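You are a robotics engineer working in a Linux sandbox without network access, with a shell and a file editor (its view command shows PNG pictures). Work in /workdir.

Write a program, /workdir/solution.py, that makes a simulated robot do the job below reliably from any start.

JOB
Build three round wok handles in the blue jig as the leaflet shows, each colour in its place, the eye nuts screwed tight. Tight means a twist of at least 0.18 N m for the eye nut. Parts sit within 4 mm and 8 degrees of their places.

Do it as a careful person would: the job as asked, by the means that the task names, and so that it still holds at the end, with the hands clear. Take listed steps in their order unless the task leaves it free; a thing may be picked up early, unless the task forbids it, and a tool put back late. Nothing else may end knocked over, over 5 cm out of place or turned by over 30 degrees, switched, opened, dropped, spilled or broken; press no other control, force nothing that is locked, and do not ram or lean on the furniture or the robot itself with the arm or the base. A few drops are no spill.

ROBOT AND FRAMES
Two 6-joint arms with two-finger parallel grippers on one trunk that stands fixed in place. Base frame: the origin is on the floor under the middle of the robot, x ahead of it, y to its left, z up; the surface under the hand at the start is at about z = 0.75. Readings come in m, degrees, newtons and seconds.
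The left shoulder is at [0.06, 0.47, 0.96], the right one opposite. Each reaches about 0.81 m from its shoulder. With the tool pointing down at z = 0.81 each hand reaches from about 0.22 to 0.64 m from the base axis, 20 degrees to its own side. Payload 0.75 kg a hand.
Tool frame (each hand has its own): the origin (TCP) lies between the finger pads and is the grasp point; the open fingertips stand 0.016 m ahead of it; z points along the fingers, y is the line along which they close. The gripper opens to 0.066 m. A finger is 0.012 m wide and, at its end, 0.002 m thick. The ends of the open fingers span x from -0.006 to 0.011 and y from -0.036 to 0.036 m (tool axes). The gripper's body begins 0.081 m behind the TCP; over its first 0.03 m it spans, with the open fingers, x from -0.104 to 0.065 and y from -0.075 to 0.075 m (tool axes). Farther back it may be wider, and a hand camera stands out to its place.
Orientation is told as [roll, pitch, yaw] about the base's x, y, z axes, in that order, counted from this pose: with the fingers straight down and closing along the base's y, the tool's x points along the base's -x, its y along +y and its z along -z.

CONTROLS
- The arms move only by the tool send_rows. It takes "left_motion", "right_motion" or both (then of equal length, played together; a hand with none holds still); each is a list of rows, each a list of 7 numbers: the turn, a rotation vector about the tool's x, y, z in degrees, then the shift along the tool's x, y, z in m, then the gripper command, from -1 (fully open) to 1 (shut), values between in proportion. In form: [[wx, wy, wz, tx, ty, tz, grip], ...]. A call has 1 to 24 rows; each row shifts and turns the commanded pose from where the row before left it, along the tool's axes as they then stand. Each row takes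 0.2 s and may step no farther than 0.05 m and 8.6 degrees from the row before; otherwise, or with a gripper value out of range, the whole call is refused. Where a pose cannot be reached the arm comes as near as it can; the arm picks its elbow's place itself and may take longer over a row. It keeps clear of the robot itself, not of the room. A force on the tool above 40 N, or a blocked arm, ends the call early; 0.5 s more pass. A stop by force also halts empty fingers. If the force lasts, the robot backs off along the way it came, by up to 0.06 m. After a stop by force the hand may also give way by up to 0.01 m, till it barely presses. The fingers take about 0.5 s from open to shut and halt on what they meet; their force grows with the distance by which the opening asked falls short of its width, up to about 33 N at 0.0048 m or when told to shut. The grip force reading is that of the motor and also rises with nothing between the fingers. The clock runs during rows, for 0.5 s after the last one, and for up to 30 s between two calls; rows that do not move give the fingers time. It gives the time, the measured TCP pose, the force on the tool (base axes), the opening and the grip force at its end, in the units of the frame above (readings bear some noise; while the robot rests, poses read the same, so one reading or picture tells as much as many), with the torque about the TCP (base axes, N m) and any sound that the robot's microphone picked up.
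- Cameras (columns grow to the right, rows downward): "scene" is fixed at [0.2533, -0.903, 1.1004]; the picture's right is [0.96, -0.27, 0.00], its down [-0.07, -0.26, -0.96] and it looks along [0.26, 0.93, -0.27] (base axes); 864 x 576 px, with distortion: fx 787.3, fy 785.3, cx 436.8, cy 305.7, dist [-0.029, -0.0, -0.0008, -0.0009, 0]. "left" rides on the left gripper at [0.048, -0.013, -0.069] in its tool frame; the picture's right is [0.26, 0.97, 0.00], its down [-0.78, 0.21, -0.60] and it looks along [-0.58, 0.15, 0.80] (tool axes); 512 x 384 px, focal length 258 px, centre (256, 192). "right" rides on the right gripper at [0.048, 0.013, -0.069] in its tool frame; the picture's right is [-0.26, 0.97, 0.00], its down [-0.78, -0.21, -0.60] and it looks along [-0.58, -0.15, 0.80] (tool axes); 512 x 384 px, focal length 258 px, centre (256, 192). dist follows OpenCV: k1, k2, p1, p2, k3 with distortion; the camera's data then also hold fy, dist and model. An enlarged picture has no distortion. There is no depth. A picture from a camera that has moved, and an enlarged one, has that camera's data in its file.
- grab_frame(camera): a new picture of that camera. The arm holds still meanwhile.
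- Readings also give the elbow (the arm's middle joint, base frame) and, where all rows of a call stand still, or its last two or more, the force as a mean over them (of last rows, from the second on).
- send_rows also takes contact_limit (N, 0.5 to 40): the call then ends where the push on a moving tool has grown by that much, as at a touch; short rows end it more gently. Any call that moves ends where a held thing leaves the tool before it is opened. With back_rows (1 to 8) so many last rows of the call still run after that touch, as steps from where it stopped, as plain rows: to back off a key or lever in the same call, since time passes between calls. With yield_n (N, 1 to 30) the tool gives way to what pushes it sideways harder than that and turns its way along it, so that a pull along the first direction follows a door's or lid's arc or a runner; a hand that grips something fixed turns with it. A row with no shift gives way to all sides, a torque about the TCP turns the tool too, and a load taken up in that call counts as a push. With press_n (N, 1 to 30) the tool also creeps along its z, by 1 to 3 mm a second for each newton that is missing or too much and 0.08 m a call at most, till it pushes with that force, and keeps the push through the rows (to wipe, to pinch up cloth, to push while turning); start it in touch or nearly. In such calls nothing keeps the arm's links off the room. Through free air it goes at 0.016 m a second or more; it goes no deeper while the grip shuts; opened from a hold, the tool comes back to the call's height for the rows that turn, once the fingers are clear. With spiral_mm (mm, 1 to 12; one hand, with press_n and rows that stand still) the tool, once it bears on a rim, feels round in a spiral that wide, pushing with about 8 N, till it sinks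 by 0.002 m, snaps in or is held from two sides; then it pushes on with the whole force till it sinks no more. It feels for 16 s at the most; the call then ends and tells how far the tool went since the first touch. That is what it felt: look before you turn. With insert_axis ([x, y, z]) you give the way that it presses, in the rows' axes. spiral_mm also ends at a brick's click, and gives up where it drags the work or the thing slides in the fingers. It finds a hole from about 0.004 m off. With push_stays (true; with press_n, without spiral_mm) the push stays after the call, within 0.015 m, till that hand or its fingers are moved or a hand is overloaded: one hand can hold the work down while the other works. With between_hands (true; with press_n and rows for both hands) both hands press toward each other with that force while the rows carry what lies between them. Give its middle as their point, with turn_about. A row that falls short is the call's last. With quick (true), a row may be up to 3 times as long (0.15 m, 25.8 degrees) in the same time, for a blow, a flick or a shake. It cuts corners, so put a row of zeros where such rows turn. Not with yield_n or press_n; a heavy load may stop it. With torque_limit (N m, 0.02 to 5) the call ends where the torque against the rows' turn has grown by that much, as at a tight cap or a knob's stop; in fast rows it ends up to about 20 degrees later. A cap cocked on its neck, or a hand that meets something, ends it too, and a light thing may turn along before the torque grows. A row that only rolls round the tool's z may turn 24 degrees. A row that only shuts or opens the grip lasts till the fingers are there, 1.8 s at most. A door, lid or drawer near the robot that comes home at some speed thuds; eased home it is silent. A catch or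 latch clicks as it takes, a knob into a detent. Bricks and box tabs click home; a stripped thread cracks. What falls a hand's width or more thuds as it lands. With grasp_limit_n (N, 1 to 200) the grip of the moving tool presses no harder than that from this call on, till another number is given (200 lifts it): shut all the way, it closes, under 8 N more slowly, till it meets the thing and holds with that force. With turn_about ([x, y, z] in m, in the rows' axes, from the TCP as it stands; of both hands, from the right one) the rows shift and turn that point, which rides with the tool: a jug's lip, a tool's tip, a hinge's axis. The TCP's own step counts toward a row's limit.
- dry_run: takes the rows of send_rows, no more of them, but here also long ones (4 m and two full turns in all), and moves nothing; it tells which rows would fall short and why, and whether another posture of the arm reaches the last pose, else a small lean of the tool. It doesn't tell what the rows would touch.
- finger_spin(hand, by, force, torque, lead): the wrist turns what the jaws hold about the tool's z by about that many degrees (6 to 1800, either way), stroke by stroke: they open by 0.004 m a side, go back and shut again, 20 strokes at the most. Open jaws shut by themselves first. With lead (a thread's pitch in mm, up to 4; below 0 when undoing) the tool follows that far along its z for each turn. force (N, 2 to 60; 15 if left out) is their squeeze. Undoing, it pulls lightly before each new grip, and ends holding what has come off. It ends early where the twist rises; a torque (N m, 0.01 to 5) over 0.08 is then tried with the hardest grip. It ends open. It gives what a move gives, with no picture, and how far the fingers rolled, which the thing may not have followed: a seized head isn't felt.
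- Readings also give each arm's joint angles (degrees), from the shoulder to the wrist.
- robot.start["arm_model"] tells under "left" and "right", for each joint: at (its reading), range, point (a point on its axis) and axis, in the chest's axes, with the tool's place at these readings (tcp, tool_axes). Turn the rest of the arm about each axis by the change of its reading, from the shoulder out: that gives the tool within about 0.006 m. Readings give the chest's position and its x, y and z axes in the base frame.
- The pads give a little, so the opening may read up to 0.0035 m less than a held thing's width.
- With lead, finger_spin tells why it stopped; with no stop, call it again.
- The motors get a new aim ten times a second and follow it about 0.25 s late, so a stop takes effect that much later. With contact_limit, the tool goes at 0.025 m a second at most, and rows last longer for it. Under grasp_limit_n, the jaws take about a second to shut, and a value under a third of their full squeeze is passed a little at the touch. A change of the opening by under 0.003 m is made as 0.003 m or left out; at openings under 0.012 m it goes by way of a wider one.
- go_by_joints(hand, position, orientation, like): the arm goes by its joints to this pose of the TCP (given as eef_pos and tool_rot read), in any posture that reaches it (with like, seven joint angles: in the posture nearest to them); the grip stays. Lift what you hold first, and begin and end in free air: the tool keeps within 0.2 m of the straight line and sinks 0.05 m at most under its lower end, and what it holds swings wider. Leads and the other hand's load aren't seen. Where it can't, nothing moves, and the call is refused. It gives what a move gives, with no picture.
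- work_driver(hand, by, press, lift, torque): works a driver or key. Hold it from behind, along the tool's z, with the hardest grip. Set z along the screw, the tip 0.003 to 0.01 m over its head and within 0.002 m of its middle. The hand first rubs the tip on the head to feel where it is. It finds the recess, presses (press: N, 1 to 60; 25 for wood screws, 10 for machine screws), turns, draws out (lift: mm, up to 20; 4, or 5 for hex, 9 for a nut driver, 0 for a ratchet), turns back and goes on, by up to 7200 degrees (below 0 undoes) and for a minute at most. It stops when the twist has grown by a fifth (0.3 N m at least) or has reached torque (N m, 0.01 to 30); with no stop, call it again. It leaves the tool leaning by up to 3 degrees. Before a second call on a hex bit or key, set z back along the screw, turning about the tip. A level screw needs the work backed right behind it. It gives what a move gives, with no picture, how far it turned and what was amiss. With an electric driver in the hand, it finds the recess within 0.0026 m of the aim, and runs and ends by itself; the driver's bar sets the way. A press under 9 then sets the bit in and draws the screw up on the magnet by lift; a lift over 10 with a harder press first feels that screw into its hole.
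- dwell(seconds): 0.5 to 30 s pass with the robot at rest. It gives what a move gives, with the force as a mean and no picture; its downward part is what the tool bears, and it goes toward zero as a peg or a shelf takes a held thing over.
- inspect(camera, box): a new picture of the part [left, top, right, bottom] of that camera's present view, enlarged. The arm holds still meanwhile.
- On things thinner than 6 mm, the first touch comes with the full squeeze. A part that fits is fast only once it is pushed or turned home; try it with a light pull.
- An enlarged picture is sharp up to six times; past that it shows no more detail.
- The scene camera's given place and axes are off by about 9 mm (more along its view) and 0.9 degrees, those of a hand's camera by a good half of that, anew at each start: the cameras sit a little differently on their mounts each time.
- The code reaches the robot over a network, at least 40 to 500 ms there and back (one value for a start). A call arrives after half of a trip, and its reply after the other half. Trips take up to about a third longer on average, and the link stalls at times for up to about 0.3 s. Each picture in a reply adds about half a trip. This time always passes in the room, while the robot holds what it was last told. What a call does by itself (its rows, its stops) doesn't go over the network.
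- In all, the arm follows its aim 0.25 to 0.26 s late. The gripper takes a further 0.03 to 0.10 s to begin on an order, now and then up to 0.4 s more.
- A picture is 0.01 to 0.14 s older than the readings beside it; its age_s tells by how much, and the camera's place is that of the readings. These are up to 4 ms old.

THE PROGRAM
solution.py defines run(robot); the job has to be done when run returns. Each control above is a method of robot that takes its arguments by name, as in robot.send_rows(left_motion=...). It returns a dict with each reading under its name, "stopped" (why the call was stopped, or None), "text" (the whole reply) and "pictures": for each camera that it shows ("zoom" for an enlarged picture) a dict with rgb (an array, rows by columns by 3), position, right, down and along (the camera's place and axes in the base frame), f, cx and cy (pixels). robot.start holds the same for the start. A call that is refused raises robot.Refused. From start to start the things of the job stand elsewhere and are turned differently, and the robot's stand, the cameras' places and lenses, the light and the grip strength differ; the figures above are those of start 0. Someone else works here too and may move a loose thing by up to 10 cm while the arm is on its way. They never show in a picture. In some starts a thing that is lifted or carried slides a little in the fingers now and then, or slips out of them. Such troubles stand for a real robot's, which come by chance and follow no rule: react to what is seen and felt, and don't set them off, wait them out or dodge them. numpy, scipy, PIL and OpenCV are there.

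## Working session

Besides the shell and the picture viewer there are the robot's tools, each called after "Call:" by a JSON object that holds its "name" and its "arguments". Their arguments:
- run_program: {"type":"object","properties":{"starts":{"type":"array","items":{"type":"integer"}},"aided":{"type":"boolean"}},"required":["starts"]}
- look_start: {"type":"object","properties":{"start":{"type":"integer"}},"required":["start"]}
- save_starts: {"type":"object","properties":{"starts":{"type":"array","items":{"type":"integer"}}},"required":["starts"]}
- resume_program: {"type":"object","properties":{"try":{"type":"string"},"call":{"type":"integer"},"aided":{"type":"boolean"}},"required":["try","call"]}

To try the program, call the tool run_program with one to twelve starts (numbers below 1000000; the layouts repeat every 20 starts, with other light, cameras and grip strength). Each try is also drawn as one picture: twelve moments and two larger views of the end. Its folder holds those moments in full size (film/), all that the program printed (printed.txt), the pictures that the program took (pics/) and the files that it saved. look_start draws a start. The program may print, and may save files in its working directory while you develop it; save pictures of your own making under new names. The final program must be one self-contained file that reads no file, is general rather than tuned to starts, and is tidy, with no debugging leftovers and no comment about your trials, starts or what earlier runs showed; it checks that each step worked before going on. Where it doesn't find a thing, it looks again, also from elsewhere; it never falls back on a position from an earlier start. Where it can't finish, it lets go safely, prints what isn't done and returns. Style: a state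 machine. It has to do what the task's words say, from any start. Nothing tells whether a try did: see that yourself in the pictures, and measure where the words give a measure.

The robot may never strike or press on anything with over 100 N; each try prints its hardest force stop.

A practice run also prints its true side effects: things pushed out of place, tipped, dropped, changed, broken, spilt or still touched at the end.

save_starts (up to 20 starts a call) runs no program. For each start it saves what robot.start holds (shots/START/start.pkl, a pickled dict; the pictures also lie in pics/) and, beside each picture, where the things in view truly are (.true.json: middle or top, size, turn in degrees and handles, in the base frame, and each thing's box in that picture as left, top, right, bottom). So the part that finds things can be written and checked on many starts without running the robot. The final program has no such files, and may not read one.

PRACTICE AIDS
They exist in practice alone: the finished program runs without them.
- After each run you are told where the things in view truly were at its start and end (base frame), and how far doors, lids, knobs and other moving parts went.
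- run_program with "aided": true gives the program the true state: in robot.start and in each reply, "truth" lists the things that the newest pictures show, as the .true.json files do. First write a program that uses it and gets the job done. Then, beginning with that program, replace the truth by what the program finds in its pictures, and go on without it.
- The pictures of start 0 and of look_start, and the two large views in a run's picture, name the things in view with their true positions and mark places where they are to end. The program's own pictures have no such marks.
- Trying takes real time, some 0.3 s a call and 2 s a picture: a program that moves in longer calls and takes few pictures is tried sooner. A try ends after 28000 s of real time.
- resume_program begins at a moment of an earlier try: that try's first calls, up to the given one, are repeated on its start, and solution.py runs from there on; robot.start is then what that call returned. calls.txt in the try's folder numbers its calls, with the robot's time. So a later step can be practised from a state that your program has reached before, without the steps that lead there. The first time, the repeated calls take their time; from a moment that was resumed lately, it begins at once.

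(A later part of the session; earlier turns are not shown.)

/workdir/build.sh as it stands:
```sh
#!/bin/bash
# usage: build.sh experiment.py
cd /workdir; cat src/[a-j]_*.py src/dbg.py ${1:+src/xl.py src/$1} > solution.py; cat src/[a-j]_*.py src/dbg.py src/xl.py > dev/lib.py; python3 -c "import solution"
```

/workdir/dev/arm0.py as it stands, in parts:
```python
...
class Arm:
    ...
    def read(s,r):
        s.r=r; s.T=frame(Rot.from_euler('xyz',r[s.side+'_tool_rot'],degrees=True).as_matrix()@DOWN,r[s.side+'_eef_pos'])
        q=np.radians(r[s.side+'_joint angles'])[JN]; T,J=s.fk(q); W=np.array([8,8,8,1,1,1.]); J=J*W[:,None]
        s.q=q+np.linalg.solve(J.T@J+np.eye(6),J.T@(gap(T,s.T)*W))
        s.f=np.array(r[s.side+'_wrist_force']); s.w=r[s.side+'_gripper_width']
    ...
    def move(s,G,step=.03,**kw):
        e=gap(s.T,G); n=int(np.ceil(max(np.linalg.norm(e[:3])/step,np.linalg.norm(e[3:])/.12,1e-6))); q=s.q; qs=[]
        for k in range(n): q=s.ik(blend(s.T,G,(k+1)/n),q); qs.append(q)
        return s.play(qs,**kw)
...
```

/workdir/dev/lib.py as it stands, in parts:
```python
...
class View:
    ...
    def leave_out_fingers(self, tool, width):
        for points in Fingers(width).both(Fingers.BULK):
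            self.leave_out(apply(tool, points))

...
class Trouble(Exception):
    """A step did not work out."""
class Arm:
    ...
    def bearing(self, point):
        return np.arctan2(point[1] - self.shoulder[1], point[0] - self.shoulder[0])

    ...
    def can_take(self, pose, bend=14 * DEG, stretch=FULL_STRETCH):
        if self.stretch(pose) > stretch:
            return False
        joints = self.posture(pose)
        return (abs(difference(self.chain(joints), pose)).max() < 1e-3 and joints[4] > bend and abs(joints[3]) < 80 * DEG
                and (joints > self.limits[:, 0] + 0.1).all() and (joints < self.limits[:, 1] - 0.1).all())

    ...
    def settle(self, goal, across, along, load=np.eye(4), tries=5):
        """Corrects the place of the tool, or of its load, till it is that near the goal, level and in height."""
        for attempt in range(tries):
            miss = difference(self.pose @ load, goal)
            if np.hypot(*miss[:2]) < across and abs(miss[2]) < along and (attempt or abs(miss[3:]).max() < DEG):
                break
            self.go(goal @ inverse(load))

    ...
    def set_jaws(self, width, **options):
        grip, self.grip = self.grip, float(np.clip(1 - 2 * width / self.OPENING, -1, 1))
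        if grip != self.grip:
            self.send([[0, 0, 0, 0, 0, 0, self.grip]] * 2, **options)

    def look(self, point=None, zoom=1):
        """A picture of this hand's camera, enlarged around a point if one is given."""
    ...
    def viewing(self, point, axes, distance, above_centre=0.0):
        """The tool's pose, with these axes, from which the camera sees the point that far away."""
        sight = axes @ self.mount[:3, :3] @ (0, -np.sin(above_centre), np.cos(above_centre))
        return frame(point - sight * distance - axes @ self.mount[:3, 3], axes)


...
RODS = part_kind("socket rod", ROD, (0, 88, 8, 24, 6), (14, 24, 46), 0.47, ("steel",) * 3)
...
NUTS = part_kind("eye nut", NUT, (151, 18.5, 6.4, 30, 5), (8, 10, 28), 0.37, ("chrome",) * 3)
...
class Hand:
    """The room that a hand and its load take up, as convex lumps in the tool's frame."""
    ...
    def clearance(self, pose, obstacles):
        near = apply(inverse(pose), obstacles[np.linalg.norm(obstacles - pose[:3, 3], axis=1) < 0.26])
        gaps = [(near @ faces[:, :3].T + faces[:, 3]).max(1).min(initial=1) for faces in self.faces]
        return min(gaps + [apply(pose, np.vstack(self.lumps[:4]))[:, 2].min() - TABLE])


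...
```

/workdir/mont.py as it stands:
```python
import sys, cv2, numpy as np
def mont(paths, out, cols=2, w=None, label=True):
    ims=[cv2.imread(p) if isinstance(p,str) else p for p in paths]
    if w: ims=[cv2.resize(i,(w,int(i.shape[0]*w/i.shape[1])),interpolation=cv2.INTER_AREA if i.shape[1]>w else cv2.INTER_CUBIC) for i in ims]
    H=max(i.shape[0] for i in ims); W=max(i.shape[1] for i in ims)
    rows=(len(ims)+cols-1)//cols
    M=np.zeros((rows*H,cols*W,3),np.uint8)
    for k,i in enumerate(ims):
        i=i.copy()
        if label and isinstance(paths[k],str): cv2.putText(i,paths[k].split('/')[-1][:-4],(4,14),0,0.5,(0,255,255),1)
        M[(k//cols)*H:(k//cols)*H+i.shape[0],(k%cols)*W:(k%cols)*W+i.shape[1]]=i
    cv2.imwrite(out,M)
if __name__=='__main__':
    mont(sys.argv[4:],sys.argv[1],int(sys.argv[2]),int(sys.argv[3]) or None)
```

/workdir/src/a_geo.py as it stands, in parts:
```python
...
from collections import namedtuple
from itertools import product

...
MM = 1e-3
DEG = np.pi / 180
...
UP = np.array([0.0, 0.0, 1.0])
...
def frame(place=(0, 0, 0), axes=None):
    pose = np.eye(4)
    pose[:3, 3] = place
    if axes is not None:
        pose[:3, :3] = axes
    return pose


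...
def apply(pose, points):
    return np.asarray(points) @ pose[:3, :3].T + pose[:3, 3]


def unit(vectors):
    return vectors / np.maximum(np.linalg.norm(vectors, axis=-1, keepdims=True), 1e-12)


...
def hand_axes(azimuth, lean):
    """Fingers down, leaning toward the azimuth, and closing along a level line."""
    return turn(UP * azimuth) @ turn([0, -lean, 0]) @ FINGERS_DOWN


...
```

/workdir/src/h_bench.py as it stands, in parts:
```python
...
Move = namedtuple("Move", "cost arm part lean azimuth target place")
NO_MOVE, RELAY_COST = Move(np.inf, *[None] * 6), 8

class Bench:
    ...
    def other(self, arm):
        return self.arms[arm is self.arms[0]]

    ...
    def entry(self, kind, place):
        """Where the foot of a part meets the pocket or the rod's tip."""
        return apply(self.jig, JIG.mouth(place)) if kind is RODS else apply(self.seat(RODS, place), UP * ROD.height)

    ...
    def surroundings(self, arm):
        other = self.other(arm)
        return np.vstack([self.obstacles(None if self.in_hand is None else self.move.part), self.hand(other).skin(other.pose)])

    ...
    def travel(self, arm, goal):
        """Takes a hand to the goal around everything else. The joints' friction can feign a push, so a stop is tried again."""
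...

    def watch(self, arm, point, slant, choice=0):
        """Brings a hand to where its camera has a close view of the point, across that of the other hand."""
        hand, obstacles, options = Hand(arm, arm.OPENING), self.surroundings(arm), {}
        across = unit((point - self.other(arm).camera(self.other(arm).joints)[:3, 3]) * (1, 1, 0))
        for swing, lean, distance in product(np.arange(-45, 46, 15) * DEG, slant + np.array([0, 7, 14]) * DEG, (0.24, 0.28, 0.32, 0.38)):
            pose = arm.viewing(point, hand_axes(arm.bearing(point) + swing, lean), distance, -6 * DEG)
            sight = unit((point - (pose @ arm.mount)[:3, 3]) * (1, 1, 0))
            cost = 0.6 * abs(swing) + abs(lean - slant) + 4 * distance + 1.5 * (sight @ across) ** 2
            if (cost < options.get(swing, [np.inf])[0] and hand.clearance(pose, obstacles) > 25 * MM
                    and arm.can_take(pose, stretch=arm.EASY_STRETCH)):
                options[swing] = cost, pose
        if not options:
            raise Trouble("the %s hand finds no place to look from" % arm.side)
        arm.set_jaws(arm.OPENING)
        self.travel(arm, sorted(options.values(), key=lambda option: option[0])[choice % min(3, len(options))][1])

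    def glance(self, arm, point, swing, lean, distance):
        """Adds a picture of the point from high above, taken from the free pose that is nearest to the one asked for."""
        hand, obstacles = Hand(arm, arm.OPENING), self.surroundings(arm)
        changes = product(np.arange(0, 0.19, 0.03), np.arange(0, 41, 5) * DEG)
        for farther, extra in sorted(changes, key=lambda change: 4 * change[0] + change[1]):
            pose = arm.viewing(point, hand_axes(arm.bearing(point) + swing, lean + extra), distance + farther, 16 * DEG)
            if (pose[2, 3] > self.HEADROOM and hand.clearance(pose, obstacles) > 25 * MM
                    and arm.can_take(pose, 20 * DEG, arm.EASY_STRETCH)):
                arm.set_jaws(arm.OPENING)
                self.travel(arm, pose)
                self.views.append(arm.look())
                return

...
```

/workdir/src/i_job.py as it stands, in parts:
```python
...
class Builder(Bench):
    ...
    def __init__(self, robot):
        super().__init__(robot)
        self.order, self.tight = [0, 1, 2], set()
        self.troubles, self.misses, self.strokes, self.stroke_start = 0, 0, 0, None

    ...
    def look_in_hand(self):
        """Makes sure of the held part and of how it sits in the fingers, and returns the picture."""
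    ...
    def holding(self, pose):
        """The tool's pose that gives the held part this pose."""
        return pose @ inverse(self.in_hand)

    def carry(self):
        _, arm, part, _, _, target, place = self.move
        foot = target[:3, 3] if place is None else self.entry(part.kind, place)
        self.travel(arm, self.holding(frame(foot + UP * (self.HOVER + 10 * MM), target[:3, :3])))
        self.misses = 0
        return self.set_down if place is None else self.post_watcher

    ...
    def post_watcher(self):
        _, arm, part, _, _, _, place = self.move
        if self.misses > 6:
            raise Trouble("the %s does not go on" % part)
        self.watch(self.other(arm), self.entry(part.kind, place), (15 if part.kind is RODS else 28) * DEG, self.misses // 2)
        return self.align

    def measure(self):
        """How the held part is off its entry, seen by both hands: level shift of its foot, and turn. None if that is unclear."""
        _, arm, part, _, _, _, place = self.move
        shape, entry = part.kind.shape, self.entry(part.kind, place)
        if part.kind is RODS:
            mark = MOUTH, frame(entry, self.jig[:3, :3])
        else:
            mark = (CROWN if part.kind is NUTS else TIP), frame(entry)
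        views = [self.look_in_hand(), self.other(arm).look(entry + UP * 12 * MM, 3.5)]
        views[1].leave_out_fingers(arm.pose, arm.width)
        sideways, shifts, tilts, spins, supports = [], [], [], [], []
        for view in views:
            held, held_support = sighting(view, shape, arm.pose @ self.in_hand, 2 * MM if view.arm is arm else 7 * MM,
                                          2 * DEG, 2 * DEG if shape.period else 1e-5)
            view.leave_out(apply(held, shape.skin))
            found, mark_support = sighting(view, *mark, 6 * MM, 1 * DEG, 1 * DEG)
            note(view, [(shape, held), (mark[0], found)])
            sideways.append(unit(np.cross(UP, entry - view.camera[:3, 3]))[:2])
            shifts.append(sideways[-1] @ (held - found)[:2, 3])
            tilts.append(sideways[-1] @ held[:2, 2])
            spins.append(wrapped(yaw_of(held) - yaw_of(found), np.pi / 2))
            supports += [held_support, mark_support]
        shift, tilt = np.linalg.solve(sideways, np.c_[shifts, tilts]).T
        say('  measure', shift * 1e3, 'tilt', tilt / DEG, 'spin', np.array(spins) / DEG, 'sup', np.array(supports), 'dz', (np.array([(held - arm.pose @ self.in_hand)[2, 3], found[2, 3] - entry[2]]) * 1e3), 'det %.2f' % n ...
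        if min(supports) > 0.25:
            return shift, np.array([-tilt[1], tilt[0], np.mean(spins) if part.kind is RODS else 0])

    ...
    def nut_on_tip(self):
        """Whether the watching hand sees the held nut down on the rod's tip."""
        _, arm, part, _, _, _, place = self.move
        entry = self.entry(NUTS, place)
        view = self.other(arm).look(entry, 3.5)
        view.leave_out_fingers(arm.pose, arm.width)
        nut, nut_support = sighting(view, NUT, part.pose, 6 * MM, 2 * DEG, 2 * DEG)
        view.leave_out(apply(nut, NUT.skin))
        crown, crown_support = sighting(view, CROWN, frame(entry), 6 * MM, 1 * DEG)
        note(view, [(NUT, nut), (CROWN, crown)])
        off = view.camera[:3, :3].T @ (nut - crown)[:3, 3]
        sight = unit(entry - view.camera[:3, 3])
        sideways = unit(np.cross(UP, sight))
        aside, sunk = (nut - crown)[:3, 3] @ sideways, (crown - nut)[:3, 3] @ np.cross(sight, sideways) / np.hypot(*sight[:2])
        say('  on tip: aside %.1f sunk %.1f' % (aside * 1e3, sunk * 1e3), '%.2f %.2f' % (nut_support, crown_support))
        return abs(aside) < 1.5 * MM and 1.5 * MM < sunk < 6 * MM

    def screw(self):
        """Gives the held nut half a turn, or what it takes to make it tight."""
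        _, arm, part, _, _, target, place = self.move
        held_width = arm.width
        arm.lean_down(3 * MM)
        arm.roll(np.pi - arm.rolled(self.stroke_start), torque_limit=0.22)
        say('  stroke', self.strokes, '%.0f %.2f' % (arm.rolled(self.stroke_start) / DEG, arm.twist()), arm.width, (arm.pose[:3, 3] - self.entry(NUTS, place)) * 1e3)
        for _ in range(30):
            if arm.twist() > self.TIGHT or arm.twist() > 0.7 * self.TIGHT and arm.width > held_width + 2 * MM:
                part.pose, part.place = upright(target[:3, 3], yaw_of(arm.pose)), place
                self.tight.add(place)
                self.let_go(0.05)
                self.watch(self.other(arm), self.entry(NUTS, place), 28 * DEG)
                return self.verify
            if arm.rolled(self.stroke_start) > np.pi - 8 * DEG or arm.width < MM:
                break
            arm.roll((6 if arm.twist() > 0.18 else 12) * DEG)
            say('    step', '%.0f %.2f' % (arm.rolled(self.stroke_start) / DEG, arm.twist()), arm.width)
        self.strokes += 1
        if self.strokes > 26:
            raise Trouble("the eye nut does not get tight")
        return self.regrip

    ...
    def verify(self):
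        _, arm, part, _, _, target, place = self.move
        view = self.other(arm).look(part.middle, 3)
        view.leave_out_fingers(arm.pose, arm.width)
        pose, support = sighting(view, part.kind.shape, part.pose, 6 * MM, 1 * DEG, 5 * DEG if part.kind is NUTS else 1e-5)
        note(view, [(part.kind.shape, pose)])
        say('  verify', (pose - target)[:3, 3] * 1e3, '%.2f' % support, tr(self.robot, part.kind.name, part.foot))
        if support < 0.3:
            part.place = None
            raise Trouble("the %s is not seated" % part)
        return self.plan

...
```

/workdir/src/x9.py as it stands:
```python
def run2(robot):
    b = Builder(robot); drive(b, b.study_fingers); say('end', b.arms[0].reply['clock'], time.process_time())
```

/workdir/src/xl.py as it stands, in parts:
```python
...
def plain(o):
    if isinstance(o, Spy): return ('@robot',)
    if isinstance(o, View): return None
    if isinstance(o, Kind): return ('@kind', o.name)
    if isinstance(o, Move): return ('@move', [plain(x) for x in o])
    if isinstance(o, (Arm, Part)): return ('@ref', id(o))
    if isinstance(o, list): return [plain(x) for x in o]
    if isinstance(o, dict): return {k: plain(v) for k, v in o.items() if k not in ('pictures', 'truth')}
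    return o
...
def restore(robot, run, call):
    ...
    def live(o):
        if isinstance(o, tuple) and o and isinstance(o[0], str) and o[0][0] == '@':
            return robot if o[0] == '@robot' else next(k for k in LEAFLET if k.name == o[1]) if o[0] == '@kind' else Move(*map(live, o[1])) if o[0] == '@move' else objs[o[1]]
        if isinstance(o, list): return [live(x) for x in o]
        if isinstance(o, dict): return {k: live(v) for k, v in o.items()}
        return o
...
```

Call:
{"name": "run_program", "arguments": {"starts": [0,4,6,9], "aided": true}}

```text
start 0: the program ran to its end; ended at 254 s after 104 calls; force stops 0; side effects: rg rod0 is still touched; picture: runs/021_start0/film.png
truly, at the start (base frame, m): socket rod middle [0.623, 0.285, 0.834], turned -90.0 degrees; flame guard middle [0.521, 0.33, 0.756], turned -104.0 degrees; beech long grip middle [0.597, -0.258, 0.781], turned -105.0 degrees; red grip band middle [0.467, 0.146, 0.756], turned -98.0 degrees; green grip end middle [0.48, -0.403, 0.765], turned -107.0 degrees; socket rod middle [0.623, 0.225, 0.834], turned -90.0 degrees; flame guard middle [0.399, 0.179, 0.756], turned -61.0 degrees; green long grip middle [0.564, -0.418, 0.781], turned -58.0 degrees; white grip band middle [0.445, 0.338, 0.756], turned -80.0 degrees; black grip end middle [0.437, -0.272, 0.765], turned -103.0 degrees; socket rod middle [0.623, 0.165, 0.834], turned -90.0 degrees; flame guard middle [0.53, 0.192, 0.756], turned -102.0 degrees; black long grip middle [0.657, -0.11, 0.781], turned -70.0 degrees; yellow grip band middle [0.467, 0.201, 0.756], turned -92.0 degrees; beech grip end middle [0.626, -0.196, 0.765], turned -127.0 degrees; eye nut middle [0.369, -0.112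, 0.77], turned -124.0 degrees
truly, at the end (base frame, m): socket rod middle [0.504, -0.026, 0.881], turned -88.0 degrees; flame guard middle [0.521, 0.33, 0.756], turned -104.0 degrees; beech long grip middle [0.597, -0.258, 0.781], turned -105.0 degrees; red grip band middle [0.467, 0.146, 0.756], turned -98.0 degrees; green grip end middle [0.48, -0.403, 0.765], turned -107.0 degrees; socket rod middle [0.623, 0.225, 0.834], turned -90.0 degrees; flame guard middle [0.399, 0.179, 0.756], turned -61.0 degrees; green long grip middle [0.564, -0.418, 0.781], turned -58.0 degrees; white grip band middle [0.445, 0.338, 0.756], turned -80.0 degrees; black grip end middle [0.437, -0.272, 0.765], turned -103.0 degrees; socket rod middle [0.623, 0.165, 0.834], turned -90.0 degrees; flame guard middle [0.53, 0.192, 0.756], turned -102.0 degrees; black long grip middle [0.657, -0.11, 0.781], turned -70.0 degrees; yellow grip band middle [0.467, 0.201, 0.756], turned -92.0 degrees; beech grip end middle [0.626, -0.196, 0.765], turned -127.0 degrees; eye nut middle [0.369, -0.112, 0.77], turned -124.0 degrees

start 4: the program ran to its end; ended at 413 s after 168 calls; force stops 0; side effects: rg rod0 is still touched; picture: runs/021_start4/film.png
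truly, at the start (base frame, m): socket rod middle [0.623, 0.285, 0.834], turned -90.0 degrees; flame guard middle [0.557, 0.342, 0.756], turned -69.0 degrees; beech long grip middle [0.605, -0.276, 0.781], turned -119.0 degrees; red grip band middle [0.349, 0.079, 0.756], turned -128.0 degrees; green grip end middle [0.543, -0.358, 0.765], turned -106.0 degrees; socket rod middle [0.623, 0.225, 0.834], turned -90.0 degrees; flame guard middle [0.527, 0.216, 0.756], turned -84.0 degrees; green long grip middle [0.721, -0.309, 0.781], turned -107.0 degrees; white grip band middle [0.396, 0.156, 0.756], turned -65.0 degrees; black grip end middle [0.549, -0.291, 0.765], turned -75.0 degrees; socket rod middle [0.623, 0.165, 0.834], turned -90.0 degrees; flame guard middle [0.578, 0.088, 0.756], turned -68.0 degrees; black long grip middle [0.638, -0.17, 0.781], turned -121.0 degrees; yellow grip band middle [0.35, 0.232, 0.756], turned -75.0 degrees; beech grip end middle [0.595, -0.093, 0.765], turned -124.0 degrees; eye nut middle [0.48, -0.238, 0.77], turned -104.0 degrees
truly, at the end (base frame, m): socket rod middle [0.502, -0.028, 0.883], turned -93.0 degrees; flame guard middle [0.557, 0.342, 0.756], turned -69.0 degrees; beech long grip middle [0.605, -0.276, 0.781], turned -119.0 degrees; red grip band middle [0.349, 0.079, 0.756], turned -128.0 degrees; green grip end middle [0.543, -0.358, 0.765], turned -106.0 degrees; socket rod middle [0.623, 0.225, 0.834], turned -90.0 degrees; flame guard middle [0.527, 0.216, 0.756], turned -84.0 degrees; green long grip middle [0.721, -0.309, 0.781], turned -107.0 degrees; white grip band middle [0.396, 0.156, 0.756], turned -65.0 degrees; black grip end middle [0.549, -0.291, 0.765], turned -75.0 degrees; socket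 rod middle [0.623, 0.165, 0.834], turned -90.0 degrees; flame guard middle [0.426, 0.285, 0.756], turned -127.0 degrees; black long grip middle [0.638, -0.17, 0.781], turned -121.0 degrees; yellow grip band middle [0.35, 0.232, 0.756], turned -75.0 degrees; beech grip end middle [0.35, -0.154, 0.765], turned -67.0 degrees; eye nut middle [0.48, -0.238, 0.77], turned -104.0 degrees

start 6: the program ran to its end; ended at 313 s after 117 calls; force stops 0; side effects: rg rod0 is still touched; picture: runs/021_start6/film.png
truly, at the start (base frame, m): socket rod middle [0.623, 0.285, 0.834], turned -90.0 degrees; flame guard middle [0.529, 0.305, 0.756], turned -75.0 degrees; beech long grip middle [0.665, -0.222, 0.781], turned -103.0 degrees; red grip band middle [0.586, 0.046, 0.756], turned -58.0 degrees; green grip end middle [0.521, -0.405, 0.765], turned -106.0 degrees; socket rod middle [0.623, 0.225, 0.834], turned -90.0 degrees; flame guard middle [0.418, 0.096, 0.756], turned -96.0 degrees; green long grip middle [0.586, -0.394, 0.781], turned -117.0 degrees; white grip band middle [0.406, 0.255, 0.756], turned -74.0 degrees; black grip end middle [0.474, -0.203, 0.765], turned -66.0 degrees; socket rod middle [0.623, 0.165, 0.834], turned -90.0 degrees; flame guard middle [0.543, 0.19, 0.756], turned -56.0 degrees; black long grip middle [0.616, -0.204, 0.781], turned -93.0 degrees; yellow grip band middle [0.425, 0.18, 0.756], turned -104.0 degrees; beech grip end middle [0.54, -0.255, 0.765], turned -59.0 degrees; eye nut middle [0.379, -0.173, 0.77], turned -129.0 degrees
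truly, at the end (base frame, m): socket rod middle [0.501, -0.029, 0.883], turned -89.0 degrees; flame guard middle [0.529, 0.305, 0.756], turned -75.0 degrees; beech long grip middle [0.665, -0.222, 0.781], turned -103.0 degrees; red grip band middle [0.304, 0.138, 0.756], turned -119.0 degrees; green grip end middle [0.521, -0.405, 0.765], turned -106.0 degrees; socket rod middle [0.623, 0.225, 0.834], turned -90.0 degrees; flame guard middle [0.418, 0.096, 0.756], turned -96.0 degrees; green long grip middle [0.586, -0.394, 0.781], turned -117.0 degrees; white grip band middle [0.406, 0.255, 0.756], turned -74.0 degrees; black grip end middle [0.474, -0.203, 0.765], turned -66.0 degrees; socket rod middle [0.623, 0.165, 0.834], turned -90.0 degrees; flame guard middle [0.543, 0.19, 0.756], turned -56.0 degrees; black long grip middle [0.616, -0.204, 0.781], turned -93.0 degrees; yellow grip band middle [0.425, 0.18, 0.756], turned -104.0 degrees; beech grip end middle [0.54, -0.255, 0.765], turned -59.0 degrees; eye nut middle [0.379, -0.173, 0.77], turned -129.0 degrees

start 9: the program ran to its end; ended at 245 s after 104 calls; force stops 0; side effects: rg rod0 is still touched; picture: runs/021_start9/film.png
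truly, at the start (base frame, m): socket rod middle [0.623, 0.285, 0.834], turned -90.0 degrees; flame guard middle [0.554, 0.32, 0.756], turned -87.0 degrees; beech long grip middle [0.633, -0.299, 0.781], turned -114.0 degrees; red grip band middle [0.373, 0.049, 0.756], turned -119.0 degrees; green grip end middle [0.539, -0.402, 0.765], turned -102.0 degrees; socket rod middle [0.623, 0.225, 0.834], turned -90.0 degrees; flame guard middle [0.552, 0.232, 0.756], turned -86.0 degrees; green long grip middle [0.666, -0.363, 0.781], turned -104.0 degrees; white grip band middle [0.412, 0.248, 0.756], turned -98.0 degrees; black grip end middle [0.563, -0.321, 0.765], turned -119.0 degrees; socket rod middle [0.623, 0.165, 0.834], turned -90.0 degrees; flame guard middle [0.614, 0.086, 0.756], turned -69.0 degrees; black long grip middle [0.61, -0.113, 0.781], turned -99.0 degrees; yellow grip band middle [0.438, 0.169, 0.756], turned -75.0 degrees; beech grip end middle [0.561, -0.194, 0.765], turned -62.0 degrees; eye nut middle [0.448, -0.224, 0.77], turned -98.0 degrees
truly, at the end (base frame, m): socket rod middle [0.499, -0.027, 0.882], turned -90.0 degrees; flame guard middle [0.554, 0.32, 0.756], turned -87.0 degrees; beech long grip middle [0.633, -0.299, 0.781], turned -114.0 degrees; red grip band middle [0.373, 0.049, 0.756], turned -119.0 degrees; green grip end middle [0.539, -0.402, 0.765], turned -102.0 degrees; socket rod middle [0.623, 0.225, 0.834], turned -90.0 degrees; flame guard middle [0.552, 0.232, 0.756], turned -86.0 degrees; green long grip middle [0.666, -0.363, 0.781], turned -104.0 degrees; black grip end middle [0.563, -0.321, 0.765], turned -119.0 degrees; socket rod middle [0.623, 0.165, 0.834], turned -90.0 degrees; flame guard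 middle [0.614, 0.086, 0.756], turned -69.0 degrees; black long grip middle [0.61, -0.113, 0.781], turned -99.0 degrees; yellow grip band middle [0.438, 0.169, 0.756], turned -75.0 degrees; beech grip end middle [0.561, -0.194, 0.765], turned -62.0 degrees; eye nut middle [0.448, -0.224, 0.77], turned -98.0 degrees; eye nut middle [0.411, -0.174, 0.77], turned -90.0 degrees
```

```bash
cd /workdir; for s in 0 4 6 9; do echo == $s; grep -v found runs/021_start$s/out.txt | cut -c1-220 | tail -22; done
```

```text
== 0
[77]   calib [10, 12] [ 9.15 17.75  0.04] [-0.14 -1.64 -0.24  0.08  3.34  0.12  0.19 -0.35  0.09 -0.05  2.09 -1.93 -0.68] rms 0.43695833982473187
[77] take_stock
[77] approach left steel socket rod to 1 lean 38 az -48 cost 9.8 [0.63 0.29 0.75] t 169.6
[80]   standing [-0.75 -0.43  0.  ] -0.1 0.69 0.00 [([0.623, 0.285, 0.834], -90.0, 0, [0.754, 0.914])]
[87]   grip off [-0.47 -1.19  0.01]
[90]   in hand [-2.01  0.88  1.91] [ 0.01 -1.74  0.24] 0.74 0.005 [([0.619, 0.285, 0.867], -90.0, 1, [0.787, 0.947])]
[92] post_watcher
[94]   in hand [ 0.12 -0.4   0.13] [ 0.27  0.11 -0.07] 0.75 0.005 [([0.504, -0.026, 0.881], -88.0, 1, [0.801, 0.961])]
[95]   measure [6.07 4.34] tilt [-1.1  -0.71] spin [-0.   -0.18] sup [0.75 0.   0.52 0.96] dz [0.3  0.15] det 1.00
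[95] post_watcher
[97]   in hand [ 0.1  -0.07 -0.21] [0.08 0.18 0.02] 0.73 0.005 [([0.504, -0.026, 0.881], -88.0, 1, [0.801, 0.961])]
[98]   measure [5.67 4.84] tilt [-0.9  -0.85] spin [-0.05  0.59] sup [0.74 0.   0.48 0.94] dz [-0.17 -0.05] det 0.97
[98] post_watcher
[100]   in hand [-0.05 -0.05  0.14] [ 0.06 -0.05 -0.  ] 0.75 0.005 [([0.504, -0.026, 0.881], -88.0, 1, [0.801, 0.961])]
[101]   measure [6.35 4.33] tilt [-1.05 -0.63] spin [-0.05  0.54] sup [0.75 0.   0.5  0.97] dz [0.21 0.19] det 0.96
[101] post_watcher
[103]   in hand [ 0.14 -0.04 -0.34] [0.09 0.21 0.07] 0.74 0.005 [([0.504, -0.026, 0.881], -88.0, 1, [0.801, 0.961])]
[104]   measure [6.05 4.8 ] tilt [-0.8  -0.86] spin [-0.23 -0.24] sup [0.75 0.   0.45 0.97] dz [-0.1   0.04] det 1.00
[104] post_watcher
[104] TROUBLE post_watcher the steel socket rod does not go on
[104] recover
[104] end 234.2 58.354956812
== 4
[137] set_down
[138]   in hand [-1.14 -0.19 -1.2 ] [ 0.34 -3.06 -0.16] 0.66 0.0288 [([0.357, -0.153, 0.802], -66.0, 4, [0.785, 0.818])]
[142] approach left steel socket rod to 1 lean 38 az -34 cost 9.7 [0.62 0.28 0.75] t 339.1
[146]   standing [-1.91  0.8   0.  ] 0.0 0.79 0.00 [([0.623, 0.285, 0.834], -90.0, 0, [0.754, 0.914])]
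[150]   grip off [0.77 0.93 0.94]
[153]   in hand [-1.36 -0.31  3.15] [ 0.03 -0.62  0.05] 0.83 0.005 [([0.62, 0.286, 0.866], -93.0, 0, [0.786, 0.946])]
[155] post_watcher
[158]   in hand [0.25 0.19 0.3 ] [-0.06  0.44  0.01] 0.87 0.005 [([0.502, -0.028, 0.882], -93.0, 2, [0.802, 0.963])]
[159]   measure [5.72 3.15] tilt [-0.97 -0.88] spin [ 0.35 -1.17] sup [0.87 0.   0.46 0.97] dz [ 0.74 -1.11] det 1.00
[159] post_watcher
[161]   in hand [0.06 0.03 0.09] [-0.    0.16 -0.02] 0.85 0.005 [([0.502, -0.028, 0.883], -93.0, 2, [0.802, 0.963])]
[162]   measure [5.96 2.98] tilt [-1.15 -0.81] spin [ 0.36 -1.47] sup [0.86 0.   0.5  0.94] dz [ 0.71 -1.32] det 0.96
[162] post_watcher
[164]   in hand [ 0.01 -0.03 -0.06] [ 0.02  0.03 -0.02] 0.85 0.005 [([0.502, -0.028, 0.883], -93.0, 2, [0.802, 0.963])]
[165]   measure [6.26 2.59] tilt [-1.64 -0.57] spin [ 0.37 -2.43] sup [0.86 0.   0.54 0.93] dz [ 0.6  -1.86] det 0.98
[165] post_watcher
[167]   in hand [ 0.02  0.01 -0.02] [-0.    0.02  0.  ] 0.87 0.005 [([0.502, -0.028, 0.883], -93.0, 2, [0.802, 0.963])]
[168]   measure [5.96 2.78] tilt [-0.91 -0.91] spin [ 0.37 -1.08] sup [0.87 0.   0.51 0.98] dz [ 0.68 -0.99] det 1.00
[168] post_watcher
[168] TROUBLE post_watcher the steel socket rod does not go on
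[168] recover
[168] end 391.7 69.581058041
== 6
[88] set_down
[89]   in hand [0.17 0.03 0.08] [-0.06  0.13  0.03] 0.90 0.0292 [([0.312, 0.134, 0.788], -119.0, 1, [0.781, 0.794])]
[94] approach left steel socket rod to 1 lean 34 az -47 cost 9.8 [0.62 0.29 0.75] t 240.7
[97]   standing [-0.2   0.67  0.  ] -0.2 0.63 0.00 [([0.623, 0.285, 0.834], -90.0, 0, [0.754, 0.914])]
[100]   grip off [0.21 0.58 0.65]
[103]   in hand [-0.93  0.11  2.37] [ 0.18 -0.6   0.51] 0.59 0.005 [([0.622, 0.285, 0.865], -90.0, 0, [0.785, 0.945])]
[105] post_watcher
[107]   in hand [ 0.21 -0.09 -0.05] [0.47 0.22 0.52] 0.70 0.005 [([0.501, -0.028, 0.882], -89.0, 1, [0.802, 0.962])]
[108]   measure [4.4  2.92] tilt [-1.79 -0.2 ] spin [-1.39 -0.14] sup [0.71 0.   0.46 0.94] dz [ 2.31 -0.09] det 1.00
[108] post_watcher
[110]   in hand [ 0.19 -0.05 -0.27] [0.37 0.31 0.47] 0.68 0.005 [([0.501, -0.028, 0.882], -89.0, 1, [0.802, 0.962])]
[111]   measure [4.68 2.63] tilt [-1.69 -0.27] spin [-1.97 -0.38] sup [0.69 0.   0.55 0.95] dz [2.43 0.29] det 0.93
[111] post_watcher
[113]   in hand [-0.13  0.01  0.22] [ 0.53 -0.18  0.76] 0.72 0.005 [([0.501, -0.028, 0.882], -89.0, 1, [0.802, 0.963])]
[114]   measure [4.51 2.91] tilt [-1.52 -0.31] spin [-2.98 -4.34] sup [0.73 0.   0.54 0.98] dz [ 1.49 -0.43] det 0.99
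[114] post_watcher
[116]   in hand [ 0.18 -0.05 -0.3 ] [0.58 0.27 0.82] 0.72 0.005 [([0.501, -0.028, 0.883], -89.0, 1, [0.802, 0.963])]
[117]   measure [4.64 2.81] tilt [-1.42 -0.42] spin [-4.14 -3.54] sup [0.73 0.   0.38 0.94] dz [ 2.73 -0.1 ] det 1.00
[117] post_watcher
[117] TROUBLE post_watcher the steel socket rod does not go on
[117] recover
[117] end 290.8 66.354878752
== 9
[77]   calib [10, 10] [8.17 1.26 0.01] [-1.42  1.42 -0.1   0.17 -2.53 -2.85 -2.24 -0.52  0.42 -0.61  0.42 -0.12  0.63] rms 0.3402296277323548
[77] take_stock
[77] approach left steel socket rod to 1 lean 38 az -48 cost 9.8 [0.63 0.28 0.75] t 163.1
[80]   standing [-0.94  0.14  0.  ] -1.1 0.77 0.00 [([0.623, 0.285, 0.834], -90.0, 0, [0.754, 0.914])]
[87]   grip off [ 0.09 -0.06 -0.44]
[90]   in hand [-0.74  0.49  1.46] [-0.14 -0.77 -0.01] 0.70 0.005 [([0.621, 0.286, 0.868], -90.0, 0, [0.788, 0.948])]
[92] post_watcher
[94]   in hand [ 0.03 -0.27 -0.02] [ 0.15 -0.11 -0.15] 0.76 0.005 [([0.499, -0.027, 0.882], -90.0, 1, [0.802, 0.962])]
[95]   measure [2.43 4.02] tilt [-0.58 -1.18] spin [-0.09 -0.5 ] sup [0.76 0.   0.49 0.92] dz [ 0.18 -0.16] det 1.00
[95] post_watcher
[97]   in hand [-0.11 -0.01  0.3 ] [ 0.12 -0.18  0.11] 0.76 0.005 [([0.499, -0.027, 0.882], -90.0, 1, [0.802, 0.962])]
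[98]   measure [2.33 4.38] tilt [-0.6  -1.12] spin [-0.39 -0.58] sup [0.76 0.   0.46 0.88] dz [-0.6  -0.42] det 0.96
[98] post_watcher
[100]   in hand [ 0.05 -0.04 -0.17] [0.09 0.08 0.07] 0.77 0.005 [([0.499, -0.027, 0.882], -90.0, 1, [0.802, 0.962])]
[101]   measure [2.71 4.1 ] tilt [-0.6  -1.09] spin [-0.46 -0.53] sup [0.77 0.   0.52 0.94] dz [ 0.08 -0.13] det 0.97
[101] post_watcher
[103]   in hand [-0.04 -0.01  0.14] [ 0.15 -0.07  0.19] 0.78 0.005 [([0.499, -0.027, 0.882], -90.0, 1, [0.802, 0.962])]
[104]   measure [2.77 4.11] tilt [-0.85 -0.84] spin [-0.8 -1.2] sup [0.77 0.   0.52 0.93] dz [ 0.24 -0.21] det 1.00
[104] post_watcher
[104] TROUBLE post_watcher the steel socket rod does not go on
[104] recover
[104] end 226.2 63.590343081
```

```bash
cd /workdir; ls runs/021_start0/*.jpg; python3 mont.py v/a.png 2 640 runs/021_start0/0094_v.jpg runs/021_start0/0095_v.jpg runs/021_start6/0107_v.jpg runs/021_start6/0108_v.jpg
```

```text
runs/021_start0/0080_v.jpg
runs/021_start0/0090_v.jpg
runs/021_start0/0094_v.jpg
runs/021_start0/0095_v.jpg
runs/021_start0/0097_v.jpg
runs/021_start0/0098_v.jpg
runs/021_start0/0100_v.jpg
runs/021_start0/0101_v.jpg
runs/021_start0/0103_v.jpg
runs/021_start0/0104_v.jpg
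```

View /workdir/v/a.png

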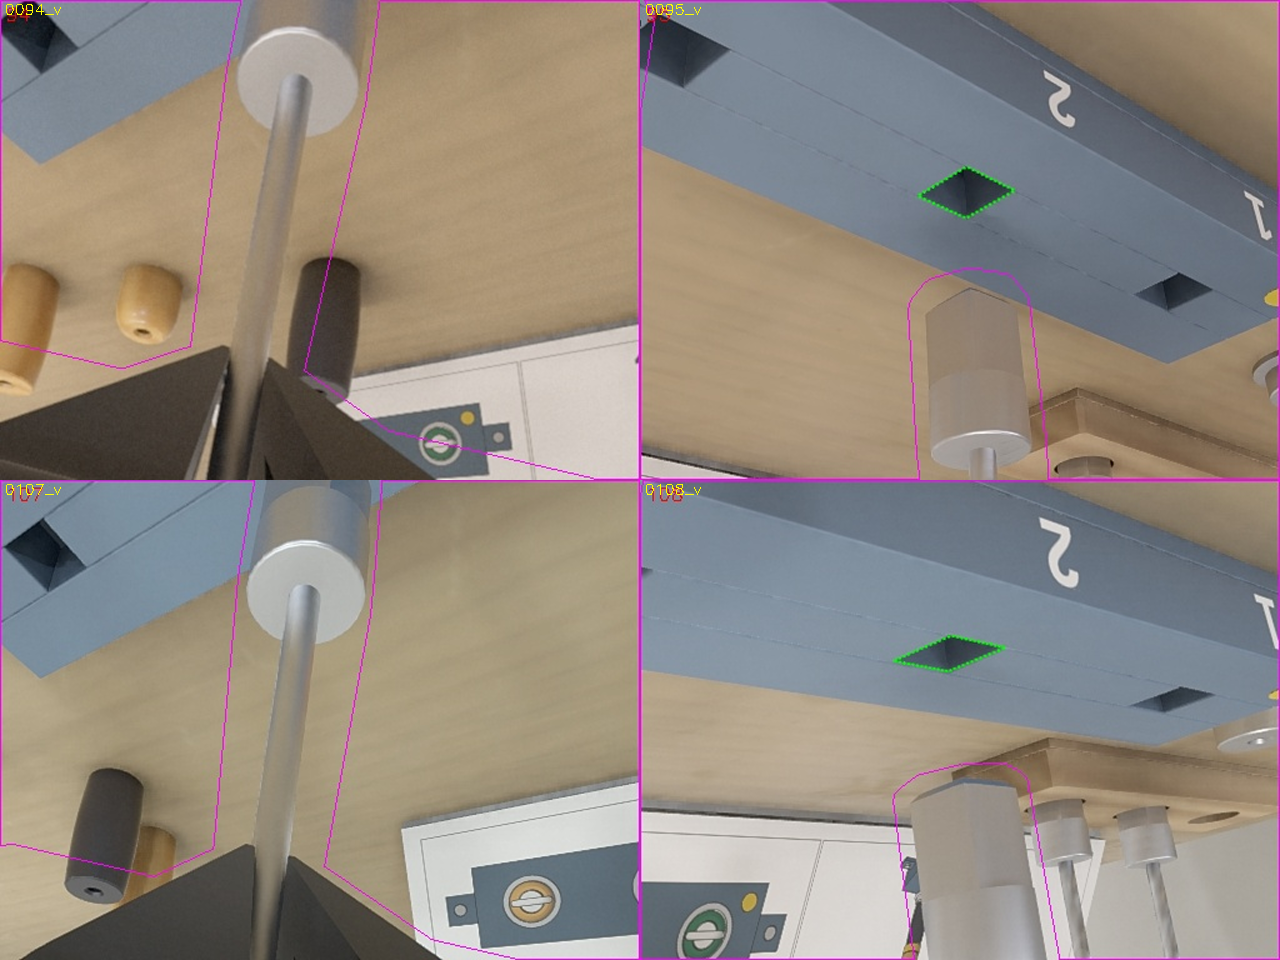

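```bash
cd /workdir; python3 - <<'EOF'
import re
p='src/h_bench.py'; s=open(p).read()
a=s.index('    def watch(self'); b=s.index('    def glance(self')
s=s[:a]+'''    def posts(self, arm, point, slant):
        """Free poses from which a hand's camera has a close view of the point, the best one for each direction."""
        hand, obstacles, posts = Hand(arm, arm.OPENING), self.surroundings(arm), []
        for swing in np.arange(-60, 61, 15) * DEG:
            ways = product(np.array([0, 7, 14]) * DEG, (0.24, 0.28, 0.32, 0.38))
            for cost, extra, distance in sorted((extra + 4 * distance, extra, distance) for extra, distance in ways):
                pose = arm.viewing(point, hand_axes(arm.bearing(point) + swing, slant + extra), distance, -6 * DEG)
                if hand.clearance(pose, obstacles) > 25 * MM and arm.can_take(pose, stretch=arm.EASY_STRETCH):
                    posts.append(Post(cost + 0.6 * abs(swing), arm, pose))
                    break
        if len(posts) < 2:
            raise Trouble("the %s hand finds no place to look from" % arm.side)
        return posts

    def crossed_posts(self, pairs, point, choice):
        """One of the best of these pairs of posts, by how handy they are and how squarely their views of the point cross."""
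        def cost(pair):
            first, second = (unit((point - (post.pose @ post.arm.mount)[:3, 3]) * (1, 1, 0)) for post in pair)
            return pair[0].cost + pair[1].cost + 3 * (first @ second) ** 2

        best = sorted(pairs, key=cost)[:3]
        return list(best[choice % len(best)])

'''+s[b:]
s=s.replace('NO_MOVE, RELAY_COST =','Post = namedtuple("Post", "cost arm pose")\nNO_MOVE, RELAY_COST =')
open(p,'w').write(s)

p='src/a_geo.py'; s=open(p).read()
s=s.replace('import product','import combinations, product'); open(p,'w').write(s)

p='src/i_job.py'; s=open(p).read()
s=s.replace('''        self.watch(self.other(arm), self.entry(part.kind, place), (15 if part.kind is RODS else 28) * DEG, self.misses // 2)
        return self.align
''','''        entry, watcher = self.entry(part.kind, place), self.other(arm)
        posts = self.posts(watcher, entry, (15 if part.kind is RODS else 28) * DEG)
        if part.kind is RODS or self.misses // 2 % 2:
            pairs = combinations(posts, 2)
        else:
            pairs = product([Post(0, arm, arm.pose)], posts)
        self.eyes = self.crossed_posts(pairs, entry, self.misses // (2 if part.kind is RODS else 4))
        watcher.set_jaws(watcher.OPENING)
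        return self.align
''')
s=s.replace('''        views = [self.look_in_hand(), self.other(arm).look(entry + UP * 12 * MM, 3.5)]
        views[1].leave_out_fingers(arm.pose, arm.width)
        sideways, shifts, tilts, spins, supports = [], [], [], [], []
        for view in views:
''','''        sideways, shifts, tilts, spins, supports = [], [], [], [], []
        own_view = self.look_in_hand()
        self.eyes.reverse()
        for post in self.eyes:
            view = own_view if post.arm is arm else self.watch(post, entry + UP * 12 * MM)
''')
s=s.replace('''    def measure(self):''','''    def watch(self, post, point):
        """An enlarged picture of the point from the post of the watching hand."""
        self.travel(post.arm, post.pose)
        view = post.arm.look(point, np.clip(np.linalg.norm(apply(post.pose, post.arm.mount[:3, 3]) - point) / 0.075, 3, 5))
        view.leave_out_fingers(self.move.arm.pose, self.move.arm.width)
        return view

    def watcher_post(self):
        return next(post for post in self.eyes[::-1] if post.arm is not self.move.arm)

    def measure(self):''')
s=s.replace('''        view = self.other(arm).look(entry, 3.5)
        view.leave_out_fingers(arm.pose, arm.width)
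''','''        view = self.watch(self.watcher_post(), entry)
''')
s=s.replace('''                self.watch(self.other(arm), self.entry(NUTS, place), 28 * DEG)
''','')
s=s.replace('''        view = self.other(arm).look(part.middle, 3)
        view.leave_out_fingers(arm.pose, arm.width)
''','''        view = self.watch(self.watcher_post(), part.middle)
''')
s=s.replace('''        self.travel(arm, self.holding(frame(foot + UP * (self.HOVER + 10 * MM), target[:3, :3])))
''','''        self.travel(arm, self.holding(frame(foot + UP * (self.HOVER + 10 * MM), target[:3, :3])))
        arm.settle(frame(foot + UP * self.HOVER, target[:3, :3]), 1.5 * MM, 4 * MM, self.in_hand)
''')
s=s.replace("self.order, self.tight = [0, 1, 2], set()","self.order, self.tight, self.eyes = [0, 1, 2], set(), []")
open(p,'w').write(s)

p='src/xl.py'; s=open(p).read()
s=s.replace("    if isinstance(o, (Arm, Part))","    if isinstance(o, Post): return ('@post', [plain(x) for x in o])\n    if isinstance(o, (Arm, Part))")
s=s.replace("Move(*map(live, o[1])) if o[0] == '@move' else","Move(*map(live, o[1])) if o[0] == '@move' else Post(*map(live, o[1])) if o[0] == '@post' else")
open(p,'w').write(s)
EOF
./build.sh x9.py; cat runs/021_start0/calls.txt | sed -n 85,95p | cut -c1-200; cat src/x10.py
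```

```text
85 217.8 s send_rows
86 219.6 s send_rows
87 221.5 s send_rows
88 223.2 s send_rows
89 225.8 s send_rows
90 226.2 s inspect
91 232.4 s send_rows
92 234.2 s send_rows
93 238.4 s send_rows
94 238.8 s inspect
95 239.4 s inspect
def run2(robot):
    b = from_truth2(robot, 0); L, R = b.arms
    b.park(L); b.park(R)
    for az in (0, 45, 90, 135, 180):
        G = frame((0.40, -0.14, 0.96), hand_axes(R.bearing((0.40, -0.14)) + (az - 90) * DEG, 0)); R.go(G)
        if az == 0: L.go(L.viewing(np.array([.40, -.14, 1.06]), hand_axes(-75 * DEG, 54 * DEG), .33, -2 * DEG))
        v = L.look(apply(R.pose, (0, 0, -.1)), 1.5); say(az, R.pose[:3, 3], L.pose[:3, 3])
```

Call:
{"name": "run_program", "arguments": {"starts": [0,9], "aided": true}}

```text
start 0: the program ran to its end; ended at 2793 s after 1257 calls; force stops 6, the hardest at 41 N; side effects: none; picture: runs/022_start0/film.png
truly, at the start (base frame, m): socket rod middle [0.623, 0.285, 0.834], turned -90.0 degrees; flame guard middle [0.521, 0.33, 0.756], turned -104.0 degrees; beech long grip middle [0.597, -0.258, 0.781], turned -105.0 degrees; red grip band middle [0.467, 0.146, 0.756], turned -98.0 degrees; green grip end middle [0.48, -0.403, 0.765], turned -107.0 degrees; socket rod middle [0.623, 0.225, 0.834], turned -90.0 degrees; flame guard middle [0.399, 0.179, 0.756], turned -61.0 degrees; green long grip middle [0.564, -0.418, 0.781], turned -58.0 degrees; white grip band middle [0.445, 0.338, 0.756], turned -80.0 degrees; black grip end middle [0.437, -0.272, 0.765], turned -103.0 degrees; socket rod middle [0.623, 0.165, 0.834], turned -90.0 degrees; flame guard middle [0.53, 0.192, 0.756], turned -102.0 degrees; black long grip middle [0.657, -0.11, 0.781], turned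 -70.0 degrees; yellow grip band middle [0.467, 0.201, 0.756], turned -92.0 degrees; beech grip end middle [0.626, -0.196, 0.765], turned -127.0 degrees; eye nut middle [0.369, -0.112, 0.77], turned -124.0 degrees
truly, at the end (base frame, m): socket rod middle [0.498, -0.115, 0.836], turned -94.0 degrees; flame guard middle [0.498, -0.115, 0.797], turned 171.0 degrees; beech long grip middle [0.498, 0.055, 0.834], turned -46.0 degrees; red grip band middle [0.498, 0.055, 0.871], turned -102.0 degrees; green grip end middle [0.498, 0.055, 0.892], turned -128.0 degrees; socket rod middle [0.498, -0.03, 0.836], turned -90.0 degrees; flame guard middle [0.498, 0.055, 0.797], turned -63.0 degrees; green long grip middle [0.498, -0.03, 0.834], turned -6.0 degrees; white grip band middle [0.498, -0.03, 0.871], turned -51.0 degrees; black grip end middle [0.498, -0.03, 0.892], turned -119.0 degrees; socket rod middle [0.498, 0.055, 0.836], turned -90.0 degrees; flame guard middle [0.498, -0.03, 0.797], turned -153.0 degrees; black long grip middle [0.499, -0.115, 0.834], turned -73.0 degrees; yellow grip band middle [0.499, -0.115, 0.871], turned -151.0 degrees; beech grip end middle [0.499, -0.115, 0.892], turned -121.0 degrees; eye nut middle [0.498, -0.115, 0.927], turned -173.0 degrees

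start 9: the program ran to its end; ended at 2256 s after 1031 calls; force stops 2, the hardest at 40 N; side effects: rg end2 is still touched; picture: runs/022_start9/film.png
truly, at the start (base frame, m): socket rod middle [0.623, 0.285, 0.834], turned -90.0 degrees; flame guard middle [0.554, 0.32, 0.756], turned -87.0 degrees; beech long grip middle [0.633, -0.299, 0.781], turned -114.0 degrees; red grip band middle [0.373, 0.049, 0.756], turned -119.0 degrees; green grip end middle [0.539, -0.402, 0.765], turned -102.0 degrees; socket rod middle [0.623, 0.225, 0.834], turned -90.0 degrees; flame guard middle [0.552, 0.232, 0.756], turned -86.0 degrees; green long grip middle [0.666, -0.363, 0.781], turned -104.0 degrees; white grip band middle [0.412, 0.248, 0.756], turned -98.0 degrees; black grip end middle [0.563, -0.321, 0.765], turned -119.0 degrees; socket rod middle [0.623, 0.165, 0.834], turned -90.0 degrees; flame guard middle [0.614, 0.086, 0.756], turned -69.0 degrees; black long grip middle [0.61, -0.113, 0.781], turned -99.0 degrees; yellow grip band middle [0.438, 0.169, 0.756], turned -75.0 degrees; beech grip end middle [0.561, -0.194, 0.765], turned -62.0 degrees; eye nut middle [0.448, -0.224, 0.77], turned -98.0 degrees
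truly, at the end (base frame, m): socket rod middle [0.498, -0.115, 0.836], turned -93.0 degrees; flame guard middle [0.498, -0.115, 0.797], turned -164.0 degrees; beech long grip middle [0.498, 0.055, 0.834], turned -53.0 degrees; socket rod middle [0.498, -0.03, 0.836], turned -90.0 degrees; flame guard middle [0.497, -0.03, 0.797], turned -83.0 degrees; green long grip middle [0.497, -0.03, 0.834], turned -83.0 degrees; white grip band middle [0.497, -0.03, 0.871], turned -65.0 degrees; black grip end middle [0.497, -0.03, 0.892], turned -78.0 degrees; socket rod middle [0.498, 0.055, 0.836], turned -90.0 degrees; flame guard middle [0.498, 0.054, 0.797], turned -79.0 degrees; black long grip middle [0.497, -0.115, 0.834], turned -130.0 degrees; yellow grip band middle [0.497, -0.115, 0.871], turned -130.0 degrees; beech grip end middle [0.497, -0.115, 0.892], turned -14.0 degrees; eye nut middle [0.498, -0.03, 0.929], turned 65.0 degrees; eye nut middle [0.498, -0.115, 0.927], turned -170.0 degrees; eye nut middle [0.421, -0.362, 0.77], turned -95.0 degrees
```

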